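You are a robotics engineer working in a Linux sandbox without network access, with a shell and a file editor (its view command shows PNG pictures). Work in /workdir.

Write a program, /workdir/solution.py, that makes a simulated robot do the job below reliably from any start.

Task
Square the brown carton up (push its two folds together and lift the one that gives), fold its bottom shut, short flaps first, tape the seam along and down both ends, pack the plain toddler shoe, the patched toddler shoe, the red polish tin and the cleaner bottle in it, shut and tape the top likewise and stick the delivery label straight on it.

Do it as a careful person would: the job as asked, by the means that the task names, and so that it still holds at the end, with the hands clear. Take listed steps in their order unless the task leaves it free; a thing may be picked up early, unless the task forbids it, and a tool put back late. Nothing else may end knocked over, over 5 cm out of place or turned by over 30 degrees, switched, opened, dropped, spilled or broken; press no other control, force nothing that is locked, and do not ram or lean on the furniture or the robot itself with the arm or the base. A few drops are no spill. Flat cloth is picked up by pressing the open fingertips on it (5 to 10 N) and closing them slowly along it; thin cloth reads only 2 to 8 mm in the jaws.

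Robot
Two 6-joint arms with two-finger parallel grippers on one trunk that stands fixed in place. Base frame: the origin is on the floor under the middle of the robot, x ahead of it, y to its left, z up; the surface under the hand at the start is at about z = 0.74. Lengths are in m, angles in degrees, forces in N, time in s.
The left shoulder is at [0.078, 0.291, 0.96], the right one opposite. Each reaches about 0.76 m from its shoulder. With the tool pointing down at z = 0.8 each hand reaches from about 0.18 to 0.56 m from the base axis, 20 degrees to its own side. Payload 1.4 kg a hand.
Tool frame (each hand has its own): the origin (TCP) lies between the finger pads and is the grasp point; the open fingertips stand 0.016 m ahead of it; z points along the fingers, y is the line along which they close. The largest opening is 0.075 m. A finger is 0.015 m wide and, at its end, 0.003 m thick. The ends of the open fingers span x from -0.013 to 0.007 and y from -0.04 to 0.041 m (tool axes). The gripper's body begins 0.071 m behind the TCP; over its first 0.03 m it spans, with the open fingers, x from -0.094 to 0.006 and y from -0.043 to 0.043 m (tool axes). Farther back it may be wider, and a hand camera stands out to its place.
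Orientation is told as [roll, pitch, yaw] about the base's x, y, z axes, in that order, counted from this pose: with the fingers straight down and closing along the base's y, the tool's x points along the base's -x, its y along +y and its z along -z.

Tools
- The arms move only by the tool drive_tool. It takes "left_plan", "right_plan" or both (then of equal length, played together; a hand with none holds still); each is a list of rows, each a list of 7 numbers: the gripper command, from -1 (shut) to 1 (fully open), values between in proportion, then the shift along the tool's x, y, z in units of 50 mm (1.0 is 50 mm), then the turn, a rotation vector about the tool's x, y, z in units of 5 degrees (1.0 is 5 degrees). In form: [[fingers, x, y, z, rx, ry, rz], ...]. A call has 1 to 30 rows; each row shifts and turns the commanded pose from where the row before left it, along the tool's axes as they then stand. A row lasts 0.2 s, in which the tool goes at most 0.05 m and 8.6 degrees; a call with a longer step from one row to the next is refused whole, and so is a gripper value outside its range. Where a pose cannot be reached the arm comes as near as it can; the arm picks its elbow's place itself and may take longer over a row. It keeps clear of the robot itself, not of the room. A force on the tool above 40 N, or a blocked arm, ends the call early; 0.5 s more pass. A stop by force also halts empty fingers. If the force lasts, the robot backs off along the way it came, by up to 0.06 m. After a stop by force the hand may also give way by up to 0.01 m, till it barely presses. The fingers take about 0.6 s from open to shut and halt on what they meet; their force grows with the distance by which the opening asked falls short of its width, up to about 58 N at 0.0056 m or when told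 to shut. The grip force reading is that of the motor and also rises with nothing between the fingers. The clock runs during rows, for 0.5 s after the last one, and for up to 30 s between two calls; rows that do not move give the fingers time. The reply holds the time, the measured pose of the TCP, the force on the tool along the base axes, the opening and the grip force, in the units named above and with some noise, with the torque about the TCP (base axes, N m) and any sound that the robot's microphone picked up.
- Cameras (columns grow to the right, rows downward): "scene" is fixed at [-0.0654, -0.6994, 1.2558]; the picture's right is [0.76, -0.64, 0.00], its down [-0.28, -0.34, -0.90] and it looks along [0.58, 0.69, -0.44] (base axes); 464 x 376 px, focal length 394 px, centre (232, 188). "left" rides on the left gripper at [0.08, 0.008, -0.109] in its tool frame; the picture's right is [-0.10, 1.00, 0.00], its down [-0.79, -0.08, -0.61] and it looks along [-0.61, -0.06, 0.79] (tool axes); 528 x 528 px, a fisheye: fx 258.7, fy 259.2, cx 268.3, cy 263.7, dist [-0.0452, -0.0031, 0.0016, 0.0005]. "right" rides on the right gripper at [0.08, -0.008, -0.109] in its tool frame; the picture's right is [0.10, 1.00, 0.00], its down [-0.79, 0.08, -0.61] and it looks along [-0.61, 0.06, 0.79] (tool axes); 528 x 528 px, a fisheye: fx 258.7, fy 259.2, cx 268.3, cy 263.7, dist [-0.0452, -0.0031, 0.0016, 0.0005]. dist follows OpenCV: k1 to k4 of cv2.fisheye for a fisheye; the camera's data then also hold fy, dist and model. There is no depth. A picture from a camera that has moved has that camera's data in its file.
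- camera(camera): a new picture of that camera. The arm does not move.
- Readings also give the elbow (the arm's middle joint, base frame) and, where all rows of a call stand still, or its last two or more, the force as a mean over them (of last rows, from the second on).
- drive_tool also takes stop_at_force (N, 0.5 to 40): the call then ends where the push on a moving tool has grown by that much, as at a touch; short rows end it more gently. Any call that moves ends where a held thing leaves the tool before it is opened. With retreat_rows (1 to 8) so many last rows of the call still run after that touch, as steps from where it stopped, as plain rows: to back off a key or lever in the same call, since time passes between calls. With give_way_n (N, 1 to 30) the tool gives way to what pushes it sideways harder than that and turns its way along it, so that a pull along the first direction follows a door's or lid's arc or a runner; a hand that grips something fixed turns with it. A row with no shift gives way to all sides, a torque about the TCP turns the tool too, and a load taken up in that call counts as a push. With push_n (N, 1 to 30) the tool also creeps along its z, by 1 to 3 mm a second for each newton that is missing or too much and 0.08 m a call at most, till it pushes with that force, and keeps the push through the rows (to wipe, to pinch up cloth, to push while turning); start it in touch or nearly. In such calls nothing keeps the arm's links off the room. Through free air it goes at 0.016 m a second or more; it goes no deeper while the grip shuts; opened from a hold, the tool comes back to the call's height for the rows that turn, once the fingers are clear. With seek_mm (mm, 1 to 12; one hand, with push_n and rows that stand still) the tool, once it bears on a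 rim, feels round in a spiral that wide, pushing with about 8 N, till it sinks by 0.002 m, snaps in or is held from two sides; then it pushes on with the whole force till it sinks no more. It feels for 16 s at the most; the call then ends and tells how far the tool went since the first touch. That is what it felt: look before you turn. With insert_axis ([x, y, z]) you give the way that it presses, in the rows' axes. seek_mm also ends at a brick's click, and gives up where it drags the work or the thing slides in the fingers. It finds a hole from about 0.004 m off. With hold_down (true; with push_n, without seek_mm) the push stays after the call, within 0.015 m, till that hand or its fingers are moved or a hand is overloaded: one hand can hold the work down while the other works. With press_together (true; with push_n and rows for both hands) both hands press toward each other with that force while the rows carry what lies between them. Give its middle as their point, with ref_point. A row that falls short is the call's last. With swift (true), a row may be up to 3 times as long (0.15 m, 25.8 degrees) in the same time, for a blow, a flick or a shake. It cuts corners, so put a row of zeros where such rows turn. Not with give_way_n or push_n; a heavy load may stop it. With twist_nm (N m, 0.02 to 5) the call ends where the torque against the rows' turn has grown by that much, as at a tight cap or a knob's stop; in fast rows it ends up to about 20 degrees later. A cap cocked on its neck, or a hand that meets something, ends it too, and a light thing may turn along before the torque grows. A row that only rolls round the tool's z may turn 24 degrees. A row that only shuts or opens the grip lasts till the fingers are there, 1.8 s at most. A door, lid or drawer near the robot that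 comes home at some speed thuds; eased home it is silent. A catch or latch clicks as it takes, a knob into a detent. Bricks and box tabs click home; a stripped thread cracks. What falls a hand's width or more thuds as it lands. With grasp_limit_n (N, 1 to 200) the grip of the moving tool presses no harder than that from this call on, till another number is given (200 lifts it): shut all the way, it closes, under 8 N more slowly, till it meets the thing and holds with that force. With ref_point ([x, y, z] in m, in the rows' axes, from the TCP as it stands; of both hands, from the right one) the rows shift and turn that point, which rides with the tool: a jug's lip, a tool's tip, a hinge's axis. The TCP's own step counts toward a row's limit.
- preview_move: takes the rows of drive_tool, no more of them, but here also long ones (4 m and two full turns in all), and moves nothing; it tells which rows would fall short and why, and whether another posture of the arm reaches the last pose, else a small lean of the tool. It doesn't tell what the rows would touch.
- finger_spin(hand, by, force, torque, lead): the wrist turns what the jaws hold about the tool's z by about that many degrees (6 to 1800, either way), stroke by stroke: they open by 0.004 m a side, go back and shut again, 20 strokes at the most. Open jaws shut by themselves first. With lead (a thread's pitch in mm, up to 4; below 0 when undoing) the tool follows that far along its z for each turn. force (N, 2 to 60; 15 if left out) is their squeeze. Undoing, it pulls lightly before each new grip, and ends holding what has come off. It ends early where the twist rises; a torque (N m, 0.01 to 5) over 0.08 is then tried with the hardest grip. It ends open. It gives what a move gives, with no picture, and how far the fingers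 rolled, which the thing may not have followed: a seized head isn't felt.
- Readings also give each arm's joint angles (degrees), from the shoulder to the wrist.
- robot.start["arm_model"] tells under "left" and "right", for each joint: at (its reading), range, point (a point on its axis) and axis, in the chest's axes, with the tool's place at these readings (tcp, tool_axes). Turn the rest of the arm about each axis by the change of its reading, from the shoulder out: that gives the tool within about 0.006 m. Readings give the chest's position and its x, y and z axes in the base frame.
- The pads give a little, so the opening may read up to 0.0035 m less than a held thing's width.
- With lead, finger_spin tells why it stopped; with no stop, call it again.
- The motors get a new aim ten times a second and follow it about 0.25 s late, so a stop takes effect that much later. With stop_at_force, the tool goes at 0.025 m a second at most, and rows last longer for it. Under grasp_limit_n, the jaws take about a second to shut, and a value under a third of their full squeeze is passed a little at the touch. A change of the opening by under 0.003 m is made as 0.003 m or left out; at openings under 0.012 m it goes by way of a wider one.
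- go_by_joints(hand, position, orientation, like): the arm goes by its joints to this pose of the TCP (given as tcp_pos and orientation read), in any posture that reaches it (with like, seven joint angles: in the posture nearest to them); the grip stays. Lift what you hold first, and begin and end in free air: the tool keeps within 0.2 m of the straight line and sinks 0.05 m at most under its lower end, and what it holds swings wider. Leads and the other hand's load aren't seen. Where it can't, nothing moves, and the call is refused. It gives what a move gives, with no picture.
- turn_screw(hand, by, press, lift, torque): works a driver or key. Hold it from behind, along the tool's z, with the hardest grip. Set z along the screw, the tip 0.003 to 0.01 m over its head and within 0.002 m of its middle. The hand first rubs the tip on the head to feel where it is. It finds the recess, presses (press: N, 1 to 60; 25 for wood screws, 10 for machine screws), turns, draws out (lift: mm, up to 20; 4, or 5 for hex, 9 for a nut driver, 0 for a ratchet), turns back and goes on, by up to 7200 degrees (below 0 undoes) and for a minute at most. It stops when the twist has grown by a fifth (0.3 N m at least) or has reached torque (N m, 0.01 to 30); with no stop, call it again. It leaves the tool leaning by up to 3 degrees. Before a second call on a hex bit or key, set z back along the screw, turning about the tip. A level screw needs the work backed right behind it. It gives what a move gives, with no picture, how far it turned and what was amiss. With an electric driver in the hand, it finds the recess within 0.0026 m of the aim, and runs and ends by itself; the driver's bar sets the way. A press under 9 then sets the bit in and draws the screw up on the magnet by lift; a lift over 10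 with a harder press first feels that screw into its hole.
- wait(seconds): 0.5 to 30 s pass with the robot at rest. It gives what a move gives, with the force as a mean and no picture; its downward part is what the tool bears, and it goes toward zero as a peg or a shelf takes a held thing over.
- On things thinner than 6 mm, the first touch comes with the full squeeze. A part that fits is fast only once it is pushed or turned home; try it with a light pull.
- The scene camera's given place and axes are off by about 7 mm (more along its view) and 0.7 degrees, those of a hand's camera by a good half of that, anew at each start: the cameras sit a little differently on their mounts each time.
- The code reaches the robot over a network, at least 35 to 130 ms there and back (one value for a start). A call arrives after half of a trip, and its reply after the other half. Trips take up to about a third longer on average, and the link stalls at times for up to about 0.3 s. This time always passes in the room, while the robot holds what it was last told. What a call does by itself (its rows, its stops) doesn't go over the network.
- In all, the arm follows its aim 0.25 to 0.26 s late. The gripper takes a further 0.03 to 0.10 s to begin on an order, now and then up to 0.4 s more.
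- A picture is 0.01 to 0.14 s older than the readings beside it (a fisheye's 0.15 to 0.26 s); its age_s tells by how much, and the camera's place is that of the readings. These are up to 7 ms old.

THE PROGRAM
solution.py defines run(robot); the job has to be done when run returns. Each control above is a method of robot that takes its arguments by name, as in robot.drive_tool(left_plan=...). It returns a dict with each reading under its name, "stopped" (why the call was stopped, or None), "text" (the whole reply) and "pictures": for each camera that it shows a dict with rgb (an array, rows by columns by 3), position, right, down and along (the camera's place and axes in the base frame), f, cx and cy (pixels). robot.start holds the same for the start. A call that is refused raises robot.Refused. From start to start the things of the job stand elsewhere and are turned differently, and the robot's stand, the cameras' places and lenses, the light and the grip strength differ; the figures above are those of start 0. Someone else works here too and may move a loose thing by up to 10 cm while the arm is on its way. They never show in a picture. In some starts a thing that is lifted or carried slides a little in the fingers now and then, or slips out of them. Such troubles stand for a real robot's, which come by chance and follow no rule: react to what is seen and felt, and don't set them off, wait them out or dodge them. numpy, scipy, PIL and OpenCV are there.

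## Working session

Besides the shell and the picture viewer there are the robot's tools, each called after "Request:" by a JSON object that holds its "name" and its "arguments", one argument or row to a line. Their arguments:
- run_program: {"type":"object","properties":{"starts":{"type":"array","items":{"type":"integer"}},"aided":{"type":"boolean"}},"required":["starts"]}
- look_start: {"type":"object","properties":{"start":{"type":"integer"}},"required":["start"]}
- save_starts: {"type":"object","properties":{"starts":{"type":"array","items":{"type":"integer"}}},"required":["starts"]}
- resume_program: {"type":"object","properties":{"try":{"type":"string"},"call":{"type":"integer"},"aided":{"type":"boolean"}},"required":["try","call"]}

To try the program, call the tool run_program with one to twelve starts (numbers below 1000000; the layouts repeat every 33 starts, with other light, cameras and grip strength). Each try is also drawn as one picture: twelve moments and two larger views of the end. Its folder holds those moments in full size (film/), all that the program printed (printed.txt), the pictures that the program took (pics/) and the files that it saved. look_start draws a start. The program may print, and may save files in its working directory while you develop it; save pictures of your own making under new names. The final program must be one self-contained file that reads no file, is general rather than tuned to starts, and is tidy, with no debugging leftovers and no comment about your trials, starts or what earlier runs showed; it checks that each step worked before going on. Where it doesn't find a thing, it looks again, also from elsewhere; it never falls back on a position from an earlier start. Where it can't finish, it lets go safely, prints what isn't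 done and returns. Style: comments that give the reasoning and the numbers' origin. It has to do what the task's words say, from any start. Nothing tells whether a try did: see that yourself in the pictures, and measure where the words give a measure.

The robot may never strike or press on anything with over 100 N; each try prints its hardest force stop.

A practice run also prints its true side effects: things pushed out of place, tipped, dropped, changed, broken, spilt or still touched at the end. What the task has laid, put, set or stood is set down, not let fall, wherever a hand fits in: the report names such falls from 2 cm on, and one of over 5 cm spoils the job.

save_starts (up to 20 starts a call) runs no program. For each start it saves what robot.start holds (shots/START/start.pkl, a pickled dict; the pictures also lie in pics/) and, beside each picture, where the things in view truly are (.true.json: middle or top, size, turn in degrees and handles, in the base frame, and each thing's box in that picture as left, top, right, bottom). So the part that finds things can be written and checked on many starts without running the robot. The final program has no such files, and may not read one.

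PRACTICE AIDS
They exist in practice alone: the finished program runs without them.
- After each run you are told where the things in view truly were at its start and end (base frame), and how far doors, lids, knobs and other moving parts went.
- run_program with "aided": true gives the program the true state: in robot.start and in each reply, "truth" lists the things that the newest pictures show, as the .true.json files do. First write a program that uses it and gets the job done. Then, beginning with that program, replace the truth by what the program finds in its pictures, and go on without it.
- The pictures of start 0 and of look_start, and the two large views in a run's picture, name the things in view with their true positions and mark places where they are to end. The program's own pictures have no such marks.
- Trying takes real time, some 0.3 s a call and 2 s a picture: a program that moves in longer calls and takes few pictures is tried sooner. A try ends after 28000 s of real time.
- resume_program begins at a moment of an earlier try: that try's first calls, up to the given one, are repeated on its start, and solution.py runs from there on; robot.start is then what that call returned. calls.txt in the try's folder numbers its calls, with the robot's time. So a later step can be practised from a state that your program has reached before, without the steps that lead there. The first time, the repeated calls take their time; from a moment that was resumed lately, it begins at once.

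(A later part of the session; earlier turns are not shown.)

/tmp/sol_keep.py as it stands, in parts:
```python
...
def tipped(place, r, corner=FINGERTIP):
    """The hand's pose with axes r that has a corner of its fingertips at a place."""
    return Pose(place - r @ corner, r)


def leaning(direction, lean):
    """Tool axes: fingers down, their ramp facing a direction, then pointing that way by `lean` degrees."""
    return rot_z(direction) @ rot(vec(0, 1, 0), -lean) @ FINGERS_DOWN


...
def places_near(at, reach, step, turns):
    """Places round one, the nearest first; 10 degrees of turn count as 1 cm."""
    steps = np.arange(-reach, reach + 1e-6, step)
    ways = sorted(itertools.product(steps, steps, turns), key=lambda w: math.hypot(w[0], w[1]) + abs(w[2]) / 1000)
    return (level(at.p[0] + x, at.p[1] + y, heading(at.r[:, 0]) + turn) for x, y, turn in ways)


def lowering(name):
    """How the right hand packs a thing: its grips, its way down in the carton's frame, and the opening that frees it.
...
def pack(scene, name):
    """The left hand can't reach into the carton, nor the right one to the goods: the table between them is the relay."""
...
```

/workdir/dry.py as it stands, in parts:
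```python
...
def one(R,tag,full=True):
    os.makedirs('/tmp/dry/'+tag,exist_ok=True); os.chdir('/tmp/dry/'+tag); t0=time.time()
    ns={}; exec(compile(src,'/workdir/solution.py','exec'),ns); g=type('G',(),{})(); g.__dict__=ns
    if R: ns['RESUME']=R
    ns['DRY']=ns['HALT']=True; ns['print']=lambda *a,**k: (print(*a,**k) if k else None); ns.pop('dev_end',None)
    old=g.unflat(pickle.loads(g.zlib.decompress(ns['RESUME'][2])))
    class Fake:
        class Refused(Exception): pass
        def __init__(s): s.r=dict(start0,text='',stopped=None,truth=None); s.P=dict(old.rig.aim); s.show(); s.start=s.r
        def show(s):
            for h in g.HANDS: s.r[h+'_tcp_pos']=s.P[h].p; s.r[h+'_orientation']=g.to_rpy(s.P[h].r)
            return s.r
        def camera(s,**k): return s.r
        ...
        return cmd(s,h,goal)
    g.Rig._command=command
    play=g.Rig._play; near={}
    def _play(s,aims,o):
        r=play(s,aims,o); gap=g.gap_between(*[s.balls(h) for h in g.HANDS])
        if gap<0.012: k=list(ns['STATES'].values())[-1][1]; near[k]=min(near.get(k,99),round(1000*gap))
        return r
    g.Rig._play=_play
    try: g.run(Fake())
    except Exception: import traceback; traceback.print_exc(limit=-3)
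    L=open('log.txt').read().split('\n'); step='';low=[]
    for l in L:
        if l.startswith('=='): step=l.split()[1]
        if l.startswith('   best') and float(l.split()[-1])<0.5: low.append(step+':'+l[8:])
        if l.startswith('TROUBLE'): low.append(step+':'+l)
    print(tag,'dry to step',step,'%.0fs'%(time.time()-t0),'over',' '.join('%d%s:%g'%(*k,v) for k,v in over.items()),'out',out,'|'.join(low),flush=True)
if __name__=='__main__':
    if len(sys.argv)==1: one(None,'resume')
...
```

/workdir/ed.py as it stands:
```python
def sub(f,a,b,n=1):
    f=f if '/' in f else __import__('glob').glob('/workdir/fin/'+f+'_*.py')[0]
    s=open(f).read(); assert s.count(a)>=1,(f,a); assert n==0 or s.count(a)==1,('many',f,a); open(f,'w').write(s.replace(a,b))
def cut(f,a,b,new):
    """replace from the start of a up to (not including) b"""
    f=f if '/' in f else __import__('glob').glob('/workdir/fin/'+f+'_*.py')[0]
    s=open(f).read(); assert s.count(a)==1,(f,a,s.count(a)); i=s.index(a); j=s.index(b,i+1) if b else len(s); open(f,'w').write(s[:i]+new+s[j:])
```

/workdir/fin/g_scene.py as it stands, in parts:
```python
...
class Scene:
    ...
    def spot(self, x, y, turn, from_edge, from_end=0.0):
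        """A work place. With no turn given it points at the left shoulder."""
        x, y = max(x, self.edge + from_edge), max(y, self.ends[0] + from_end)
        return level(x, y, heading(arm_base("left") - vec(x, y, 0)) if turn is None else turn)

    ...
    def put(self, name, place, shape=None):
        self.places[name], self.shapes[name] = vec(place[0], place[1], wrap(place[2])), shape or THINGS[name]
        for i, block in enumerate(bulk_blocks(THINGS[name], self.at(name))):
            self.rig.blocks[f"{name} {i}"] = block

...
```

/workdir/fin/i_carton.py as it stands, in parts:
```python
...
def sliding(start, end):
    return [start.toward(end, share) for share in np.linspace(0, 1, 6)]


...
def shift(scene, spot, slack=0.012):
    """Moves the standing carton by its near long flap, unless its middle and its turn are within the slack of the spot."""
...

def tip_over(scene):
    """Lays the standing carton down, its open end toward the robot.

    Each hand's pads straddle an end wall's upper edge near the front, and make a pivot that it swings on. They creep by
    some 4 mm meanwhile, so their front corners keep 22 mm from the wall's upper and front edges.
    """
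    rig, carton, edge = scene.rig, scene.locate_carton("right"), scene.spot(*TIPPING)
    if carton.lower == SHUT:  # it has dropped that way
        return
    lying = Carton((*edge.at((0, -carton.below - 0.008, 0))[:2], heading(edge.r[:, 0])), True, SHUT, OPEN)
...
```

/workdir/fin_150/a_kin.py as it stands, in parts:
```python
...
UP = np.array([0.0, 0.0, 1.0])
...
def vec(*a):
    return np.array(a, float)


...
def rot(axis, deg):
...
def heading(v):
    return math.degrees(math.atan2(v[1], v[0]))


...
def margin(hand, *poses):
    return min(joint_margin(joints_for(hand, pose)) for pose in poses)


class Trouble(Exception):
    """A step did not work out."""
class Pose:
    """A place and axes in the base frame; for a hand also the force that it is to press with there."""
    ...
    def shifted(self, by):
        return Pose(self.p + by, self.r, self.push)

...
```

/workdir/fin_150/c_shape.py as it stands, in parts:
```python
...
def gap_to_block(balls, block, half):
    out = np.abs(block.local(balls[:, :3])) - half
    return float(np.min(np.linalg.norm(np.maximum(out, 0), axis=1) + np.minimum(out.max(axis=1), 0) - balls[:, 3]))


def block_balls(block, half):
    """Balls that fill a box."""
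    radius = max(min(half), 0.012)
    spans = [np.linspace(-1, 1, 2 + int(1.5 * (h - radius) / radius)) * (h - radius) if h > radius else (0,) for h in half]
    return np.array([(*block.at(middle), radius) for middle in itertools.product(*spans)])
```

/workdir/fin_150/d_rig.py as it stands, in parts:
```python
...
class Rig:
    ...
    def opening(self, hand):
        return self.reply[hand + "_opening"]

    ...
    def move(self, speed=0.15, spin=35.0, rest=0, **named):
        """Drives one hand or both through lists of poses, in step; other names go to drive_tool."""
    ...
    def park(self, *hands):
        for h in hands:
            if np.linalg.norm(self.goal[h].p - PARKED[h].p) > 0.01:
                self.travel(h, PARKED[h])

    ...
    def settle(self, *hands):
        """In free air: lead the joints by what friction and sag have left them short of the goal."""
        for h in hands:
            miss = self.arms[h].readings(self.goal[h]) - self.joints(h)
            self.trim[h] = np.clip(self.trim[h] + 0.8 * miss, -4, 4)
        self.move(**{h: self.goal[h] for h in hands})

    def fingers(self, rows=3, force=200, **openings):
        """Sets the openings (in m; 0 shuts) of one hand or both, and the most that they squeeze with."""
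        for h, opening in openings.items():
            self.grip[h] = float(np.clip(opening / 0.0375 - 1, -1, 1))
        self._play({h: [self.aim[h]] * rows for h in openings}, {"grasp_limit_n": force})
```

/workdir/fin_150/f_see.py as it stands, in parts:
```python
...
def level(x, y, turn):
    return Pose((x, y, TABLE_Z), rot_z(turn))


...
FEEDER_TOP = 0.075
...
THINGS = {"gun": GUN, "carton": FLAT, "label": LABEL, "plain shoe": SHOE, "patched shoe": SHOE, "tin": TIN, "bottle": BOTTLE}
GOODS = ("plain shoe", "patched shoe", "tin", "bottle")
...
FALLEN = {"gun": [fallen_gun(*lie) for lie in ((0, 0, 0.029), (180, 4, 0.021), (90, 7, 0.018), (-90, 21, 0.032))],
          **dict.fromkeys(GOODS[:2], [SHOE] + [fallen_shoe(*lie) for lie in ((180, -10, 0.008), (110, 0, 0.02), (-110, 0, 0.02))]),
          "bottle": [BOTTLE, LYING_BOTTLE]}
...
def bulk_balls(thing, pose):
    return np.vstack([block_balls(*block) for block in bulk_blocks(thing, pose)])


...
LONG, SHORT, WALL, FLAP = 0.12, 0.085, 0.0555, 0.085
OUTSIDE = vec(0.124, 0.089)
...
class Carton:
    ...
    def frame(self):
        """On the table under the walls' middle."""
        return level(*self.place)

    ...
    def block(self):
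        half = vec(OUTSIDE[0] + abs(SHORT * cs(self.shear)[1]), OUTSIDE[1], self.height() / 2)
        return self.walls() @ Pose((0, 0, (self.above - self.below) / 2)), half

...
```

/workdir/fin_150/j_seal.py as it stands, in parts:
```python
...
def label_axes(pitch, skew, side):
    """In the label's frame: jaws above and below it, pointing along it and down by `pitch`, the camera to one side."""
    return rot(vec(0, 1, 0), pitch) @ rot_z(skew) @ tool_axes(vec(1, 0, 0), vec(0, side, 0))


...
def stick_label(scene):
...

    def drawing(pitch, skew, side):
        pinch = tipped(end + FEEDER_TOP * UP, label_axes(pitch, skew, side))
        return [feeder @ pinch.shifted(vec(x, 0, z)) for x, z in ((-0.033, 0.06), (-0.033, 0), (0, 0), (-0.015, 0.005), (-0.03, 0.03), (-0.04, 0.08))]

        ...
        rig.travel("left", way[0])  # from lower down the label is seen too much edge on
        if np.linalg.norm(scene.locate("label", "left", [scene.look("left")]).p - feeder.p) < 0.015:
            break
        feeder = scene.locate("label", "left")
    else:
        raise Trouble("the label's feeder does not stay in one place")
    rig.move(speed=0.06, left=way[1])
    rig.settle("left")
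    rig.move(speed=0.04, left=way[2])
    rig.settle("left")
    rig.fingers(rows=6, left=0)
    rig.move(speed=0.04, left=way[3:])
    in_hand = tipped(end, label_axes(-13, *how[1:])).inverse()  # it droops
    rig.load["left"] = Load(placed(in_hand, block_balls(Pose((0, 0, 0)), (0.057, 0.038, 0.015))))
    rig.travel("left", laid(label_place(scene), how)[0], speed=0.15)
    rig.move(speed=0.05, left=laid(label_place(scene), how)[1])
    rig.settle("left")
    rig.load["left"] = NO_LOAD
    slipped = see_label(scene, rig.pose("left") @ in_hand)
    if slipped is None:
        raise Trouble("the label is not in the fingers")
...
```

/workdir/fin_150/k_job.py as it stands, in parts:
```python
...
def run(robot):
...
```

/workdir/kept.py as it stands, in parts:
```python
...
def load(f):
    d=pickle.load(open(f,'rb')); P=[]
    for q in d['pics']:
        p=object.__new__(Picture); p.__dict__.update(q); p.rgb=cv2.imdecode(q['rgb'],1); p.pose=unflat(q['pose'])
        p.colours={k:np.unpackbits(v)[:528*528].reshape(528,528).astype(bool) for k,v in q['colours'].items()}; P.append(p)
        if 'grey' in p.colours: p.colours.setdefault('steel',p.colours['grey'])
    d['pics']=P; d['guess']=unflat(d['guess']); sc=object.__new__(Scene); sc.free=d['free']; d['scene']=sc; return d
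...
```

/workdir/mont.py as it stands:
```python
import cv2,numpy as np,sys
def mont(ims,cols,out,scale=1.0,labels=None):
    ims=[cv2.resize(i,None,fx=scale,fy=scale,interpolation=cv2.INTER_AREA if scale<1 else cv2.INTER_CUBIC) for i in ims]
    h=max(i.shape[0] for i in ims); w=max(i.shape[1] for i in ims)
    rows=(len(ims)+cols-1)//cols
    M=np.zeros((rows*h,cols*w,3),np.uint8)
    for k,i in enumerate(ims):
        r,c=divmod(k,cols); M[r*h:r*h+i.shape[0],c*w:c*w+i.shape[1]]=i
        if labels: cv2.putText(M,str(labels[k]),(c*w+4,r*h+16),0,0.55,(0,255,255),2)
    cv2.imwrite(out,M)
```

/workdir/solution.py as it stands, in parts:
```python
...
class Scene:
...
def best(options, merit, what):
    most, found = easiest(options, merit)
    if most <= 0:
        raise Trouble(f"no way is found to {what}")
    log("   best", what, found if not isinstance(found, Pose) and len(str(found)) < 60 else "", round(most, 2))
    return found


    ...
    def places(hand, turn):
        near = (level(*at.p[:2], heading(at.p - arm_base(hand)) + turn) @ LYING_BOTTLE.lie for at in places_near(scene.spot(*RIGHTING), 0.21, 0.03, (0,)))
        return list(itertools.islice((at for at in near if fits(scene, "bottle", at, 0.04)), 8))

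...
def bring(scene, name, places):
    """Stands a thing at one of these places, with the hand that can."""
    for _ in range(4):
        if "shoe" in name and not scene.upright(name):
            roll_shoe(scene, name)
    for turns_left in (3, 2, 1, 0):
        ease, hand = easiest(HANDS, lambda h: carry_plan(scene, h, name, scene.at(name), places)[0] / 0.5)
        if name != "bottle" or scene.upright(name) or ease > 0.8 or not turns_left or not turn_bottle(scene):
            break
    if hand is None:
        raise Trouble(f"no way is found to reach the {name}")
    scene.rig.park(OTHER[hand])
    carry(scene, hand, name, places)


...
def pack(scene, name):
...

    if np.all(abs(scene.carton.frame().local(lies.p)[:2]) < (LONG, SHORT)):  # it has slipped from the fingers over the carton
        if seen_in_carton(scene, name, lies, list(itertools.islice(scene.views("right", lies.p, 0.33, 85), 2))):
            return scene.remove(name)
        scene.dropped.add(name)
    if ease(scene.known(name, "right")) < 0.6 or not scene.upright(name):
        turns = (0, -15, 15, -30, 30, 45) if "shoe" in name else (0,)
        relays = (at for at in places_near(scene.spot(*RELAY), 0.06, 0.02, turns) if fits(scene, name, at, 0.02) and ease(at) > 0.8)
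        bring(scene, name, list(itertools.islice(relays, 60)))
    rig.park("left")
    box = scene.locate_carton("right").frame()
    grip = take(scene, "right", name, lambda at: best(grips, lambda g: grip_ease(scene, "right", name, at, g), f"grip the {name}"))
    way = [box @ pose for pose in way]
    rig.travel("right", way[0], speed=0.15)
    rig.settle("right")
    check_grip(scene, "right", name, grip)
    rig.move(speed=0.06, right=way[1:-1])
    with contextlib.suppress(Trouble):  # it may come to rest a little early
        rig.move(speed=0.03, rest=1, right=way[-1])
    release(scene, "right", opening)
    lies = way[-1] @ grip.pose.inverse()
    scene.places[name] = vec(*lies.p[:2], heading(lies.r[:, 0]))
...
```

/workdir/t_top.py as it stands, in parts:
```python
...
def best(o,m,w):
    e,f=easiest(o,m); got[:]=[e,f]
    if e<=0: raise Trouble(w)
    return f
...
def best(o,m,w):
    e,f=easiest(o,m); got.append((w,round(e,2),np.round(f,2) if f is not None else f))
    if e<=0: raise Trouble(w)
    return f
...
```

```bash
cd /workdir; cat > t_packreg.py <<'EOF'
from kept import *
ways=[p for n in GOODS for p in lowering(n)[1]]
def pinch(at,lean,up=0.0): return at@Pose((0,SHORT+0.001,0.2-0.023+up),rot(vec(1,0,0),-250*up)@leaning(180,lean))
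for turn in (83,98,113):
    print('turn',turn,'  y:',*['%7.2f'%y for y in np.arange(-0.44,-0.19,0.03)])
    for x in np.arange(0.30,0.56,0.03):
        row=[]
        for y in np.arange(-0.44,-0.19,0.03):
            at=level(x,y,turn); m=margin('right',*[at@p for p in ways])
            s=max(margin('right',pinch(at,k),pinch(level(0.42,-0.11,131),k)) for k in (0,10,20,30,-10,40,50,60))
            row.append('%3d/%3d'%(max(m,-99),max(s,-99)))
        print('   x %.2f   '%x,*row)
EOF
python3 t_packreg.py; grep -n "^def margin" -A6 fin/*.py; grep -n "class Trouble" -A3 fin/*.py
```

```text
turn 83   y:   -0.44   -0.41   -0.38   -0.35   -0.32   -0.29   -0.26   -0.23   -0.20
   x 0.30      5/ 31  12/ 28  14/ 25  14/ 22  13/ 21  11/ 20   3/ 20  -5/ 17 -13/  5
   x 0.33      8/ 31  14/ 29  15/ 26  15/ 24  15/ 24  13/ 23   5/ 20  -2/ 17  -9/  8
   x 0.36     11/ 31  15/ 30  16/ 27  16/ 26  16/ 24  14/ 24   7/ 20   0/ 18  -7/ 10
   x 0.39     13/ 31  15/ 30  15/ 27  16/ 26  16/ 25  14/ 24   8/ 20   1/ 18  -4/ 11
   x 0.42     12/ 31  14/ 29  14/ 27  15/ 26  15/ 25  13/ 24   9/ 20   3/ 18  -2/ 12
   x 0.45     10/ 31  12/ 27  12/ 26  13/ 25  13/ 24  11/ 24   7/ 20   3/ 19   0/ 13
   x 0.48      6/ 28   8/ 25   9/ 24  10/ 24  10/ 24   8/ 24   4/ 20   0/ 19  -4/ 14
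   x 0.51     -1/ 25   2/ 23   4/ 22   5/ 22   5/ 22   4/ 23   0/ 20  -4/ 19  -9/ 14
   x 0.54    -90/ 21 -90/ 19 -90/ 18  -4/ 19  -4/ 20  -4/ 20  -7/ 20 -90/ 19 -90/ 15
turn 98   y:   -0.44   -0.41   -0.38   -0.35   -0.32   -0.29   -0.26   -0.23   -0.20
   x 0.30    -11/ 31  -5/ 31   1/ 31   9/ 27  13/ 24  13/ 22  14/ 21  13/ 21   6/ 20
   x 0.33     -7/ 31  -2/ 31   4/ 31  11/ 30  15/ 26  15/ 25  15/ 24  15/ 24  10/ 22
   x 0.36     -4/ 31   0/ 31   6/ 31  12/ 31  15/ 28  16/ 26  16/ 25  16/ 24  12/ 24
   x 0.39     -2/ 31   2/ 31   7/ 31  12/ 31  15/ 29  16/ 27  16/ 26  16/ 25  13/ 24
   x 0.42      0/ 31   3/ 31   8/ 31  13/ 31  14/ 30  15/ 27  15/ 26  14/ 25  13/ 24
   x 0.45      0/ 31   5/ 31   9/ 31  12/ 31  12/ 29  13/ 27  13/ 26  12/ 24  12/ 24
   x 0.48      1/ 31   4/ 31   7/ 31   8/ 31   9/ 28  10/ 26  10/ 24   9/ 24   8/ 24
   x 0.51    -90/ 31  -4/ 31   0/ 31   3/ 31   4/ 27   5/ 24   5/ 22   4/ 22   3/ 21
   x 0.54    -90/ 31 -90/ 31 -90/ 31 -90/ 29 -90/ 24  -5/ 21  -4/ 19  -6/ 19 -90/ 19
turn 113   y:   -0.44   -0.41   -0.38   -0.35   -0.32   -0.29   -0.26   -0.23   -0.20
   x 0.30    -29/ 31 -22/ 31 -15/ 31  -7/ 31   0/ 31   8/ 27  13/ 24  14/ 23  15/ 23
   x 0.33    -25/ 31 -19/ 31 -12/ 31  -6/ 31   1/ 31   8/ 31  14/ 28  15/ 26  16/ 25
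   x 0.36    -21/ 31 -16/ 31 -10/ 31  -4/ 31   1/ 31   8/ 31  14/ 31  15/ 28  16/ 27
   x 0.39    -19/ 31 -14/ 31  -8/ 31  -3/ 31   2/ 31   7/ 31  13/ 31  15/ 29  15/ 27
   x 0.42    -17/ 31 -12/ 31  -7/ 31  -2/ 31   2/ 31   7/ 31  12/ 31  14/ 30  14/ 28
   x 0.45    -15/ 31 -11/ 31  -6/ 31  -2/ 31   2/ 31   7/ 31  11/ 31  12/ 31  12/ 27
   x 0.48    -13/ 31  -9/ 31  -5/ 31  -1/ 31   2/ 31   7/ 31   8/ 31   8/ 31   8/ 27
   x 0.51    -90/ 31 -90/ 31 -12/ 31  -3/ 31   0/ 31   1/ 31   2/ 31   2/ 31   2/ 26
   x 0.54    -90/ 31 -90/ 31 -90/ 31 -90/ 31 -90/ 31 -90/ 31 -90/ 31 -90/ 30 -90/ 25
fin/a_kin.py:145:def margin(hand, *poses):
fin/a_kin.py-146-    return min(joint_margin(joints_for(hand, pose)) for pose in poses)
fin/a_kin.py-147-
fin/a_kin.py-148-
fin/a_kin.py-149-class Trouble(Exception):
fin/a_kin.py-150-    """A step did not work out."""
fin/a_kin.py-151-
fin/a_kin.py:149:class Trouble(Exception):
fin/a_kin.py-150-    """A step did not work out."""
fin/a_kin.py-151-
fin/a_kin.py-152-
```

```bash
cd /workdir; python3 - <<'EOF'
from ed import *
sub('a','''    """A step did not work out."""
''','''    """A step did not work out."""


class NoWay(Trouble):
    """No hand has the reach or the room for it."""
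''')
sub('h','raise Trouble(f"no way is found to {what}")','raise NoWay(f"no way is found to {what}")')
sub('h','raise Trouble(f"no way is found to reach the {name}")','raise NoWay(f"no way is found to reach the {name}")')
sub('h','''        bring(scene, name, list(itertools.islice(relays, 60)))
''','''        try:
            bring(scene, name, list(itertools.islice(relays, 60)))
        except NoWay:
            make_room(scene, name)  # for the next attempt
            raise
''')
sub('i','''def tip_over(scene):
''','''def make_room(scene, name):
    """A thing that has fallen beside the open carton can't be got at: the carton is drawn 9 cm farther from it,
    or as far as it can still be packed."""
    rig, box, lies = scene.rig, scene.carton.frame(), bulk_balls(THINGS[name], scene.at(name))
    packing, foot = [pose for packed in GOODS for pose in lowering(packed)[1]], vec(*OUTSIDE, 0.1)

    def merit(to):
        way = sliding(box, to)
        gaps = [gap_to_block(lies, at, foot) for at in way]
        if gaps[0] > 0.15 or gaps[1] <= gaps[0] or to.p[0] < scene.edge + 0.09 or margin("right", *(to @ pose for pose in packing)) < 5:
            return 0
        room = [rig.room(block_balls(at.shifted(0.012 * UP), (*OUTSIDE, 0.012)), "table", "carton", name) for at in way]
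        return (min(room) >= min(room[0], 0.015)) * (gaps[-1] - gaps[0]) / 0.09

    to = best(places_near(box, 0.15, 0.025, (0, -15, 15)), merit, f"reach the {name}")
    rig.park("left")
    shift(scene, (*to.p[:2], heading(to.r[:, 0]), 0))


def tip_over(scene):
''')
sub('j','''    def drawing(pitch, skew, side):
        pinch = tipped(end + FEEDER_TOP * UP, label_axes(pitch, skew, side))
''','''    def drawing(pitch, skew, side, short=0.0):
        short += abs(skew) / 10000  # askew, a corner of the fingers is foremost, by 1 mm for each 10 degrees
        pinch = tipped(end + vec(-short, 0, FEEDER_TOP), label_axes(pitch, skew, side))
''')
sub('j','''    rig.move(speed=0.04, left=way[2])
    rig.settle("left")
    rig.fingers(rows=6, left=0)
    rig.move(speed=0.04, left=way[3:])
''','''    for short in (0, 0.004, 0.008):
        way = drawing(*how, short)
        rig.move(speed=0.04, left=way[2])
        rig.settle("left")
        rig.fingers(rows=6, left=0)
        if rig.opening("left") < 0.0025:  # with the feeder's lip in them, the jaws read 5 mm
            break
        rig.fingers(left=0.024)
    else:
        raise Trouble("the jaws do not shut on the label alone")
    rig.move(speed=0.04, left=way[3:])
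''')
EOF
cat t_fall.py; cat dev/drop.py; cat dev/drypatch.py; cat reb.py | head -30; cat go.py
```

```text
exec(open('kept.py').read())
import time
class R: blocks={}
def true_box_(d): return (.42,-.11)
def prep(d):
    P=d['pics']; t=table_tint(P)
    for p in P:
        shown=p.colours['shown']; sort_colours(p,t,np.array([[5,5,5,0.01]])); p.colours['shown']=shown
        for k in ('white','paper','dark','paint'): p.colours[k]&=shown
    sc=d['scene']; sc.rig=R(); sc.rig.blocks={'carton':(Pose(vec(*true_box_(d),.8)),vec(.15,.15,.1)),'tin':(Pose((.45,.2,.75)),vec(.3,.2,.1))}; sc.places={}; sc.shapes=dict(THINGS); sc.dropped={'gun'}
    return sc,P
log=print
imgs=[]
for f in sys.argv[1:]:
    d=load(f); sc,P=prep(d); SPY=type('S',(),dict(now=d['truth']))()
    T=d['truth'].get('red tape gun'); print(f,len(P),T and {k:T[k] for k in T if k in('centre','yaw','tilt','handles','size')})
    t0=time.time(); ALL=FALLEN['gun']; res=[]
    for sh in ALL:
        FALLEN['gun']=[sh]; sc.dropped={'gun'}; sc.places={}; sc.search('gun',P)
    FALLEN['gun']=ALL; sc.dropped={'gun'}; sc.places={}; log=lambda *a:None; t0=time.time(); ok=sc.search('gun',P); log=print; print(ok,'%.1fs'%(time.time()-t0))
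    for p in P[:2]:
        img=draw(p,placed_looks(sc.shapes['gun'].looks[:1],sc.at('gun')),(0,255,255)) if ok else p.rgb[...,::-1].copy()
        imgs.append(img)
n=4; imgs+=[np.zeros_like(imgs[0])]*(-len(imgs)%n)
cv2.imwrite('v/m1.png',cv2.resize(np.vstack([np.hstack(imgs[i:i+n]) for i in range(0,len(imgs),n)]),None,fx=.85,fy=.85,interpolation=cv2.INTER_AREA))
FRAC = 0.7
_play0 = Rig._play; ONCE = []
def _play(s, aims, o):
    if not DRY and not ONCE and SPY.scene.held["right"] and "right" in aims and len(aims["right"]) > 15 and np.linalg.norm(aims["right"][-1].p - aims["right"][0].p) > 0.15:
        ONCE.append(1); _play0(s, {"right": aims["right"][:int(FRAC * len(aims["right"]))]}, o)
        s.goal["right"] = s.pose("right"); s.fingers(rows=3, right=0.05); s.wait(1)
        log("DROPPED at", s.goal["right"].p); raise Trouble("dropped on purpose")
    return _play0(s, aims, o)
Rig._play = _play

see_label = lambda scene, frame: Pose((0, 0, 0))
# offline: a run's scene and pictures rebuilt with the code in fin/
import glob,json,os,sys,pickle,zlib,re
src=''.join(open(f).read() for f in sorted(glob.glob('/workdir/'+os.environ.get('FIN','fin')+'/[a-z]_*.py')))+open('/workdir/dev/spy.py').read().replace('open("log.txt", "w")','__import__("sys").stdout')
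exec(compile(src,'fin','exec')); KEEP=False
class _S: now={}; truth={}
SPY=_S()
def state(run,step,nth=0):
    S=pickle.load(open(run+'/states.pkl','rb')); R=[v for v in S.values() if v[1]==step][nth]
    sc=unflat(pickle.loads(zlib.decompress(R[2]))); return sc
def raw(f):
    d=json.load(open(f[:-4]+'.json')); d['rgb']=cv2.imread(f)[:,:,::-1].copy(); return Picture(d)
def rebuilt(sc,run,f,other=None):
    h='left' if 'left' in os.path.basename(f) else 'right'; P=raw(f)
    st=pickle.load(open('/workdir/shots/0/start.pkl','rb'))
    mount0=Pose(st[h+'_tcp_pos'],from_rpy(st[h+'_orientation'])).inverse()@Picture(st['pictures'][h]).pose
    q=joints_for(h,P.pose@mount0.inverse()); A=sc.rig.arms[h]; pose=A.pose(q); P.pose=pose@A.mount
    o=OTHER[h]; balls=np.vstack([sc.rig.balls(h,pose,0.075),sc.rig.balls(o,other or PARKED[o],0.075)])
    sort_colours(P,sc.tint[h],balls); return P
# go.py [run call] [until=N] [halt=0] [dry=0] [end=file]: build the development program, and dry-run it when it resumes
import sys,glob,pickle,subprocess
opt=dict(a.split('=') for a in sys.argv[1:] if '=' in a); pos=[a for a in sys.argv[1:] if '=' not in a]; R=None
if pos:
    run=sorted(glob.glob('runs/'+pos[0]+'*'))[0]; S=pickle.load(open(run+'/states.pkl','rb'))
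    R=[v for v in S.values() if v[1]==int(pos[1])][int(opt.get('nth',0))]; print(run,'call',R[0])
src=''.join(open(f).read() for f in sorted(glob.glob('fin/[a-z]_*.py')))+open('dev/spy.py').read()
if 'end' in opt: src+=open(opt['end']).read()
src+='UNTIL = %s\nHALT = %s\nRESUME = %r\n'%(opt.get('until',-1),opt.get('halt',1),R)
open('solution.py','w').write(src); compile(src,'solution.py','exec')
if R and opt.get('dry','1')=='1': subprocess.run('python3 dry.py',shell=True)
```

```bash
cd /workdir; python3 go.py halt=0; cat > t_drop.py <<'EOF'
# dry Monte Carlo: a good lies at a random place along its way; does pack() find a plan?
import sys,re,pickle,glob,os,time,numpy as np
s=open('/workdir/dry.py').read().split("if __name__")[0]
s=s.replace("ns['DRY']=ns['HALT']=True;","ns['DRY']=True; ns['HALT']=False;").replace("    try: g.run(Fake())","    hook(g,ns)\n    try: g.run(Fake())")
s=s[:s.index("    L=open('log.txt')")]+"    return open('log.txt').read()\n"
exec(s)
first,last=int(sys.argv[1]),int(sys.argv[2])
runs=[r for r in sorted(glob.glob('/workdir/runs/15[12]_start*')) if '396' not in r]
for seed in range(first,last):
    rng=np.random.default_rng(seed); run=runs[rng.integers(len(runs))]; step=int(rng.integers(14,18))
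    R=[v for v in pickle.load(open(run+'/states.pkl','rb')).values() if v[1]==step][0]; info=[]
    def hook(g,ns):
        ns['UNTIL']=step+1; name=g.GOODS[step-14]; res=ns['resumed']
        def resumed(sc):
            n=res(sc); sc=ns['SPY'].scene
            shapes=g.FALLEN.get(name,[g.THINGS[name]]); k=0 if rng.random()<0.45 else int(rng.integers(len(shapes)))
            if name=='bottle' and rng.random()<0.5: k=1
            a,b,c=sc.at(name).p,sc.spot(*g.RELAY).p,sc.carton.frame().p
            for _ in range(500):
                p=(a+(b-a)*rng.random() if rng.random()<0.4 else b+(c-b)*rng.random())+rng.normal(size=3)*0.045
                sc.put(name,(p[0],p[1],rng.uniform(-180,180)),shapes[k])
                balls=g.bulk_balls(g.THINGS[name],sc.at(name))
                if p[0]>sc.edge+0.03 and sc.rig.room(balls,'table',name)>0: break
            info.append('%s lie%d %s gap%d'%(name,k,np.round(sc.places[name],2),1000*g.gap_to_block(balls,*sc.carton.block())))
            return n
        ns['resumed']=resumed
    t0=time.time(); L=one(R,'mc%d'%(first)); T=[l[9:70] for l in L.split('\n') if l.startswith('TROUBLE')]
    print(seed,os.path.basename(run),*info,'%.0fs'%(time.time()-t0),'FAIL' if len(T)>5 else 'ok',len(T),'|'.join(dict.fromkeys(T)),flush=True)
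EOF
grep -n "def resumed" -A16 dev/spy.py; grep -n "def checkpoint" -A12 dev/spy.py;  grep -n "def halted" -A12 dev/spy.py; (timeout 420 python3 t_drop.py 0 40 > /tmp/mc0.txt 2>&1 &  timeout 420 python3 t_drop.py 40 80 > /tmp/mc1.txt 2>&1; wait); cat /tmp/mc0.txt /tmp/mc1.txt | grep -c " ok 0"; cat /tmp/mc0.txt /tmp/mc1.txt | grep -v " ok 0" | cut -c1-260
```

```text
60:def resumed(scene):
61-    rig = scene.rig; done = 0
62-    if RESUME:
63-        SPY.n, done, blob = RESUME; old = unflat(pickle.loads(zlib.decompress(blob)))
64-        fresh = dict(rig.blocks); rig.__dict__.update(old.__dict__.pop("rig").__dict__); scene.__dict__.update(old.__dict__); rig.blocks.update(fresh)
65-        if "shapes" not in old.__dict__:
66-            done = done + (done > 7) + (done > 9) + (done > 18) + (done > 20)
67-            if scene.home is not None:
68-                keep_ = dict(rig.blocks); scene.remove("carton"); scene.room = work_room(scene); rig.blocks = keep_
69-        if "untaped" not in old.__dict__: scene.untaped = scene.hold is not None
70-        if "ends" not in old.__dict__: y = table_grid(CELL)[scene.free][:, 1]; scene.ends = (y.min(), y.max())
71-        if "wall" not in rig.blocks: rig.blocks["wall"] = wall_at(table_grid(CELL)[scene.free][:, 1].max() + 0.045)
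72-    SPY.rig = rig; SPY.scene = scene; SPY.first = done
73-    if "dev_start" in globals(): done = dev_start(scene)
74-    return done
75-def checkpoint(scene, done):
76-    log("== %d %s  call %d t%.0f cpu%.0f" % (done, STEPS[done][0], SPY.n, scene.rig.reply["clock"], time.process_time()))
75:def checkpoint(scene, done):
76-    log("== %d %s  call %d t%.0f cpu%.0f" % (done, STEPS[done][0], SPY.n, scene.rig.reply["clock"], time.process_time()))
77-    STATES[SPY.n] = (SPY.n, done, zlib.compress(pickle.dumps(flat(scene)))); pickle.dump(STATES, open("states.pkl", "wb"))
78-    if done == UNTIL and "dev_end" in globals(): dev_end(scene)
79-    return done == UNTIL
80-def halted(scene, trouble):
81-    log("TROUBLE", "" if isinstance(trouble, Trouble) else "BUG " + repr(trouble), trouble, "|", " < ".join(f.name for f in traceback.extract_tb(trouble.__traceback__)[:0:-1] if f.name[0] != "<"))
82-    if not DRY:
83-        for c in ("scene", "left", "right"): SPY.camera(camera=c)
84-    return HALT
85-TRUE = {"plain shoe": "plain toddler shoe", "patched shoe": "patched toddler shoe", "tin": "red polish tin", "bottle": "cleaner bottle", "label": "delivery label"}
86-def true_place(name):
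87-    T = SPY.now
80:def halted(scene, trouble):
81-    log("TROUBLE", "" if isinstance(trouble, Trouble) else "BUG " + repr(trouble), trouble, "|", " < ".join(f.name for f in traceback.extract_tb(trouble.__traceback__)[:0:-1] if f.name[0] != "<"))
82-    if not DRY:
83-        for c in ("scene", "left", "right"): SPY.camera(camera=c)
84-    return HALT
85-TRUE = {"plain shoe": "plain toddler shoe", "patched shoe": "patched toddler shoe", "tin": "red polish tin", "bottle": "cleaner bottle", "label": "delivery label"}
86-def true_place(name):
87-    T = SPY.now
88-    if name in TRUE and TRUE[name] in T: t = T[TRUE[name]]; return vec(*t["centre"][:2], t["yaw"] + 90), t["centre"][2], t.get("tilt", 0)
89-    if name == "gun" and "red tape gun" in T: t = T["red tape gun"]; return vec(*t["handles"][0][:2], t["yaw"]), t["handles"][0][2], t.get("tilt", 0)
90-    if name == "carton" and "brown carton" in T:
91-        t = T["brown carton"]; e = vec(*cs(t["yaw"])); return vec(*(t["centre"][:2] + 0.085 * e), t["yaw"]), 0, 0
92-    if name == "box" and "brown carton" in T and "back wall" in T:
74
3 152_start406 plain shoe lie0 [ 0.42 -0.1  31.25] gap6 1s ok 1 no way is found to reach the plain shoe | bring < pack
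4 152_start402 bottle lie1 [ 0.38 -0.14 15.82] gap0 5s ok 1 no way is found to reach the bottle | bring < pack
8 152_start402 patched shoe lie0 [  0.41  -0.08 112.98] gap10 1s ok 1 no way is found to reach the patched shoe | bring < pack
11 151_start362 plain shoe lie2 [  0.31   0.2  161.4 ] gap318 5s FAIL 6 no way is found to reach the plain shoe | best < make_room < 
20 152_start408 patched shoe lie3 [  0.42  -0.09 -11.73] gap20 2s ok 1 no way is found to turn the patched shoe over | best < roll_s
74 151_start365 bottle lie1 [  0.6   0.2 -19.7] gap352 6s FAIL 6 no way is found to reach the bottle | best < make_room < pack
```

```bash
cd /workdir; python3 - <<'EOF'
from ed import *
sub('/workdir/t_drop.py',"""            return n
""","""            near=sorted((round(1000*g.gap_to_block(balls,*b)),k) for k,b in sc.rig.blocks.items() if not k.startswith((name,'table')))[:2]
            info.append(str(near)+' E%.2f'%sc.edge)
            return n
""")
sub('/workdir/t_drop.py',"T=[l[9:70]","T=[l[9:110]")
EOF
(timeout 560 python3 t_drop.py 80 260 > /tmp/mc0.txt 2>&1 &  (python3 t_drop.py 11 12; python3 t_drop.py 74 75; timeout 540 python3 t_drop.py 300 480) > /tmp/mc1.txt 2>&1; wait); cat /tmp/mc0.txt /tmp/mc1.txt | wc -l;  cat /tmp/mc0.txt /tmp/mc1.txt | grep -c " ok 1"; cat /tmp/mc0.txt /tmp/mc1.txt | grep -v -E " ok [01]" | cut -c1-300
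```

```text
362
16
188 151_start379 plain shoe lie3 [  0.4    0.05 -13.01] gap168 [(6, 'patched shoe 0'), (113, 'tin 0')] E0.30 5s FAIL 6 no way is found to reach the plain shoe | best < make_room < pack
203 151_start371 bottle lie1 [ 0.72 -0.05 77.23] gap243 [(82, 'instructions'), (111, 'label 0')] E0.31 5s FAIL 6 no way is found to reach the bottle | best < make_room < pack
11 151_start362 plain shoe lie2 [  0.31   0.2  161.4 ] gap318 [(3, 'patched shoe 0'), (73, 'stand')] E0.22 5s FAIL 6 no way is found to reach the plain shoe | best < make_room < pack
74 151_start365 bottle lie1 [  0.6   0.2 -19.7] gap352 [(7, 'label 0'), (110, 'instructions')] E0.21 6s FAIL 6 no way is found to reach the bottle | best < make_room < pack
301 151_start366 patched shoe lie0 [   0.41   -0.12 -165.13] gap7 [(7, 'carton'), (175, 'stand')] E0.22 7s FAIL 12 the left hand cannot reach [ 0.444 -0.13   0.82 ] | _command < _command < command < move < take < tak|no way is found to carry the gun | best < choose < take < take_for < carry < put_gu
364 152_start394 plain shoe lie3 [ 0.35  0.16 22.14] gap292 [(0, 'patched shoe 0'), (6, 'label 0')] E0.17 5s FAIL 6 no way is found to reach the plain shoe | best < make_room < pack
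370 151_start371 bottle lie1 [   0.75   -0.06 -107.28] gap276 [(52, 'instructions'), (99, 'label 0')] E0.31 4s FAIL 6 no way is found to reach the bottle | best < make_room < pack
403 152_start401 plain shoe lie2 [ 0.22  0.29 80.01] gap406 [(22, 'stand'), (59, 'patched shoe 0')] E0.16 5s FAIL 6 no way is found to reach the plain shoe | best < make_room < pack
408 151_start378 tin lie0 [ 0.76 -0.02 56.61] gap234 [(15, 'instructions'), (80, 'bottle 0')] E0.35 4s FAIL 6 no way is found to reach the tin | best < make_room < pack
```

```bash
cd /workdir; cat /tmp/mc0.txt /tmp/mc1.txt | grep " ok 1" | grep -o -E "(shoe|tin|bottle) lie[0-9]|gap[0-9]+" | paste - - | tr '\n' ';'; echo; cat /tmp/mc0.txt /tmp/mc1.txt | grep " ok 0" | grep -o -E "gap[0-9]+" | tr -d gap | sort -n | awk '$1<70{printf "%s ",$1}'
```

```text
shoe lie0	gap26;shoe lie0	gap15;shoe lie1	gap0;tin lie0	gap17;bottle lie0	gap5;shoe lie1	gap3;shoe lie1	gap3;bottle lie1	gap4;shoe lie2	gap22;shoe lie0	gap26;shoe lie0	gap11;tin lie0	gap13;shoe lie1	gap20;shoe lie0	gap3;shoe lie3	gap13;bottle lie1	gap183;
0 0 0 1 2 3 3 5 5 5 6 6 8 9 10 10 11 11 12 13 13 14 14 15 15 15 17 17 18 18 18 18 19 20 20 21 22 22 23 25 25 25 26 26 26 26 26 27 27 27 27 29 29 29 29 30 30 30 31 32 34 34 34 34 34 35 36 37 38 39 39 39 39 40 40 40 41 43 43 43 44 44 44 44 45 45 45 45 46 46 47 47 48 48 49 49 49 49 50 51 52 53 53 53 53 53 53 54 55 55 55 55 55 57 57 58 58 59 59 59 59 60 61 61 62 62 62 63 64 65 65 65 66 67 68 68 
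```

```bash
cd /workdir && ls && wc -l fin/* && grep -n "NoWay\|make_room" fin/*
```

```text
__pycache__
ba0.py
ba1.py
ba2.py
build.sh
ctx.sh
dev
dl.sh
dry.py
dryall.sh
dumptrue.py
ed.py
exp_pack.py
fin
fin_107
fin_117
fin_119
fin_128
fin_137
fin_143
fin_144
fin_150
final.py
final_144.py
fitk.py
go.py
keep_final.py
kept.py
last.sh
lay.py
lg.sh
mont.py
o1.py
o10.py
o11.py
o12.py
o13.py
o14.py
o15.py
o16.py
o17.py
o18.py
o19.py
o2.py
o20.py
o21.py
o3.py
o4.py
o5.py
o6.py
o7.py
o8.py
o9.py
off.py
pics
probe
reach.py
reb.py
runs
shape.py
shots
show.py
solution.py
src
st
start0
sum.sh
surv.py
sv.py
t1.py
t2.py
t3.py
t_330.py
t_body.py
t_body2.py
t_body3.py
t_bot.py
t_cal.py
t_cal2.py
t_cams.py
t_clear.py
t_drop.py
t_fall.py
t_find.py
t_fit.py
t_flip.py
t_gun.py
t_gun3.py
t_gun4.py
t_k.py
t_k2.py
t_k3.py
t_lab.py
t_leg.py
t_model.py
t_packreg.py
t_pinch.py
t_piv.py
t_rec.py
t_roll.py
t_shoe.py
t_shoe2.py
t_state.py
t_survey.py
t_tin.py
t_tint.py
t_top.py
t_true.py
t_x.py
tops.py
unused.py
v
vlib.py
zoom.py
   216 fin/a_kin.py
    29 fin/b_cam.py
    57 fin/c_shape.py
   244 fin/d_rig.py
   103 fin/e_calib.py
   312 fin/f_see.py
   280 fin/g_scene.py
   331 fin/h_goods.py
   499 fin/i_carton.py
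   367 fin/j_seal.py
   115 fin/k_job.py
  2553 total
fin/a_kin.py:153:class NoWay(Trouble):
fin/h_goods.py:31:        raise NoWay(f"no way is found to {what}")
fin/h_goods.py:256:        raise NoWay(f"no way is found to reach the {name}")
fin/h_goods.py:312:        except NoWay:
fin/h_goods.py:313:            make_room(scene, name)  # for the next attempt
fin/i_carton.py:435:def make_room(scene, name):
```

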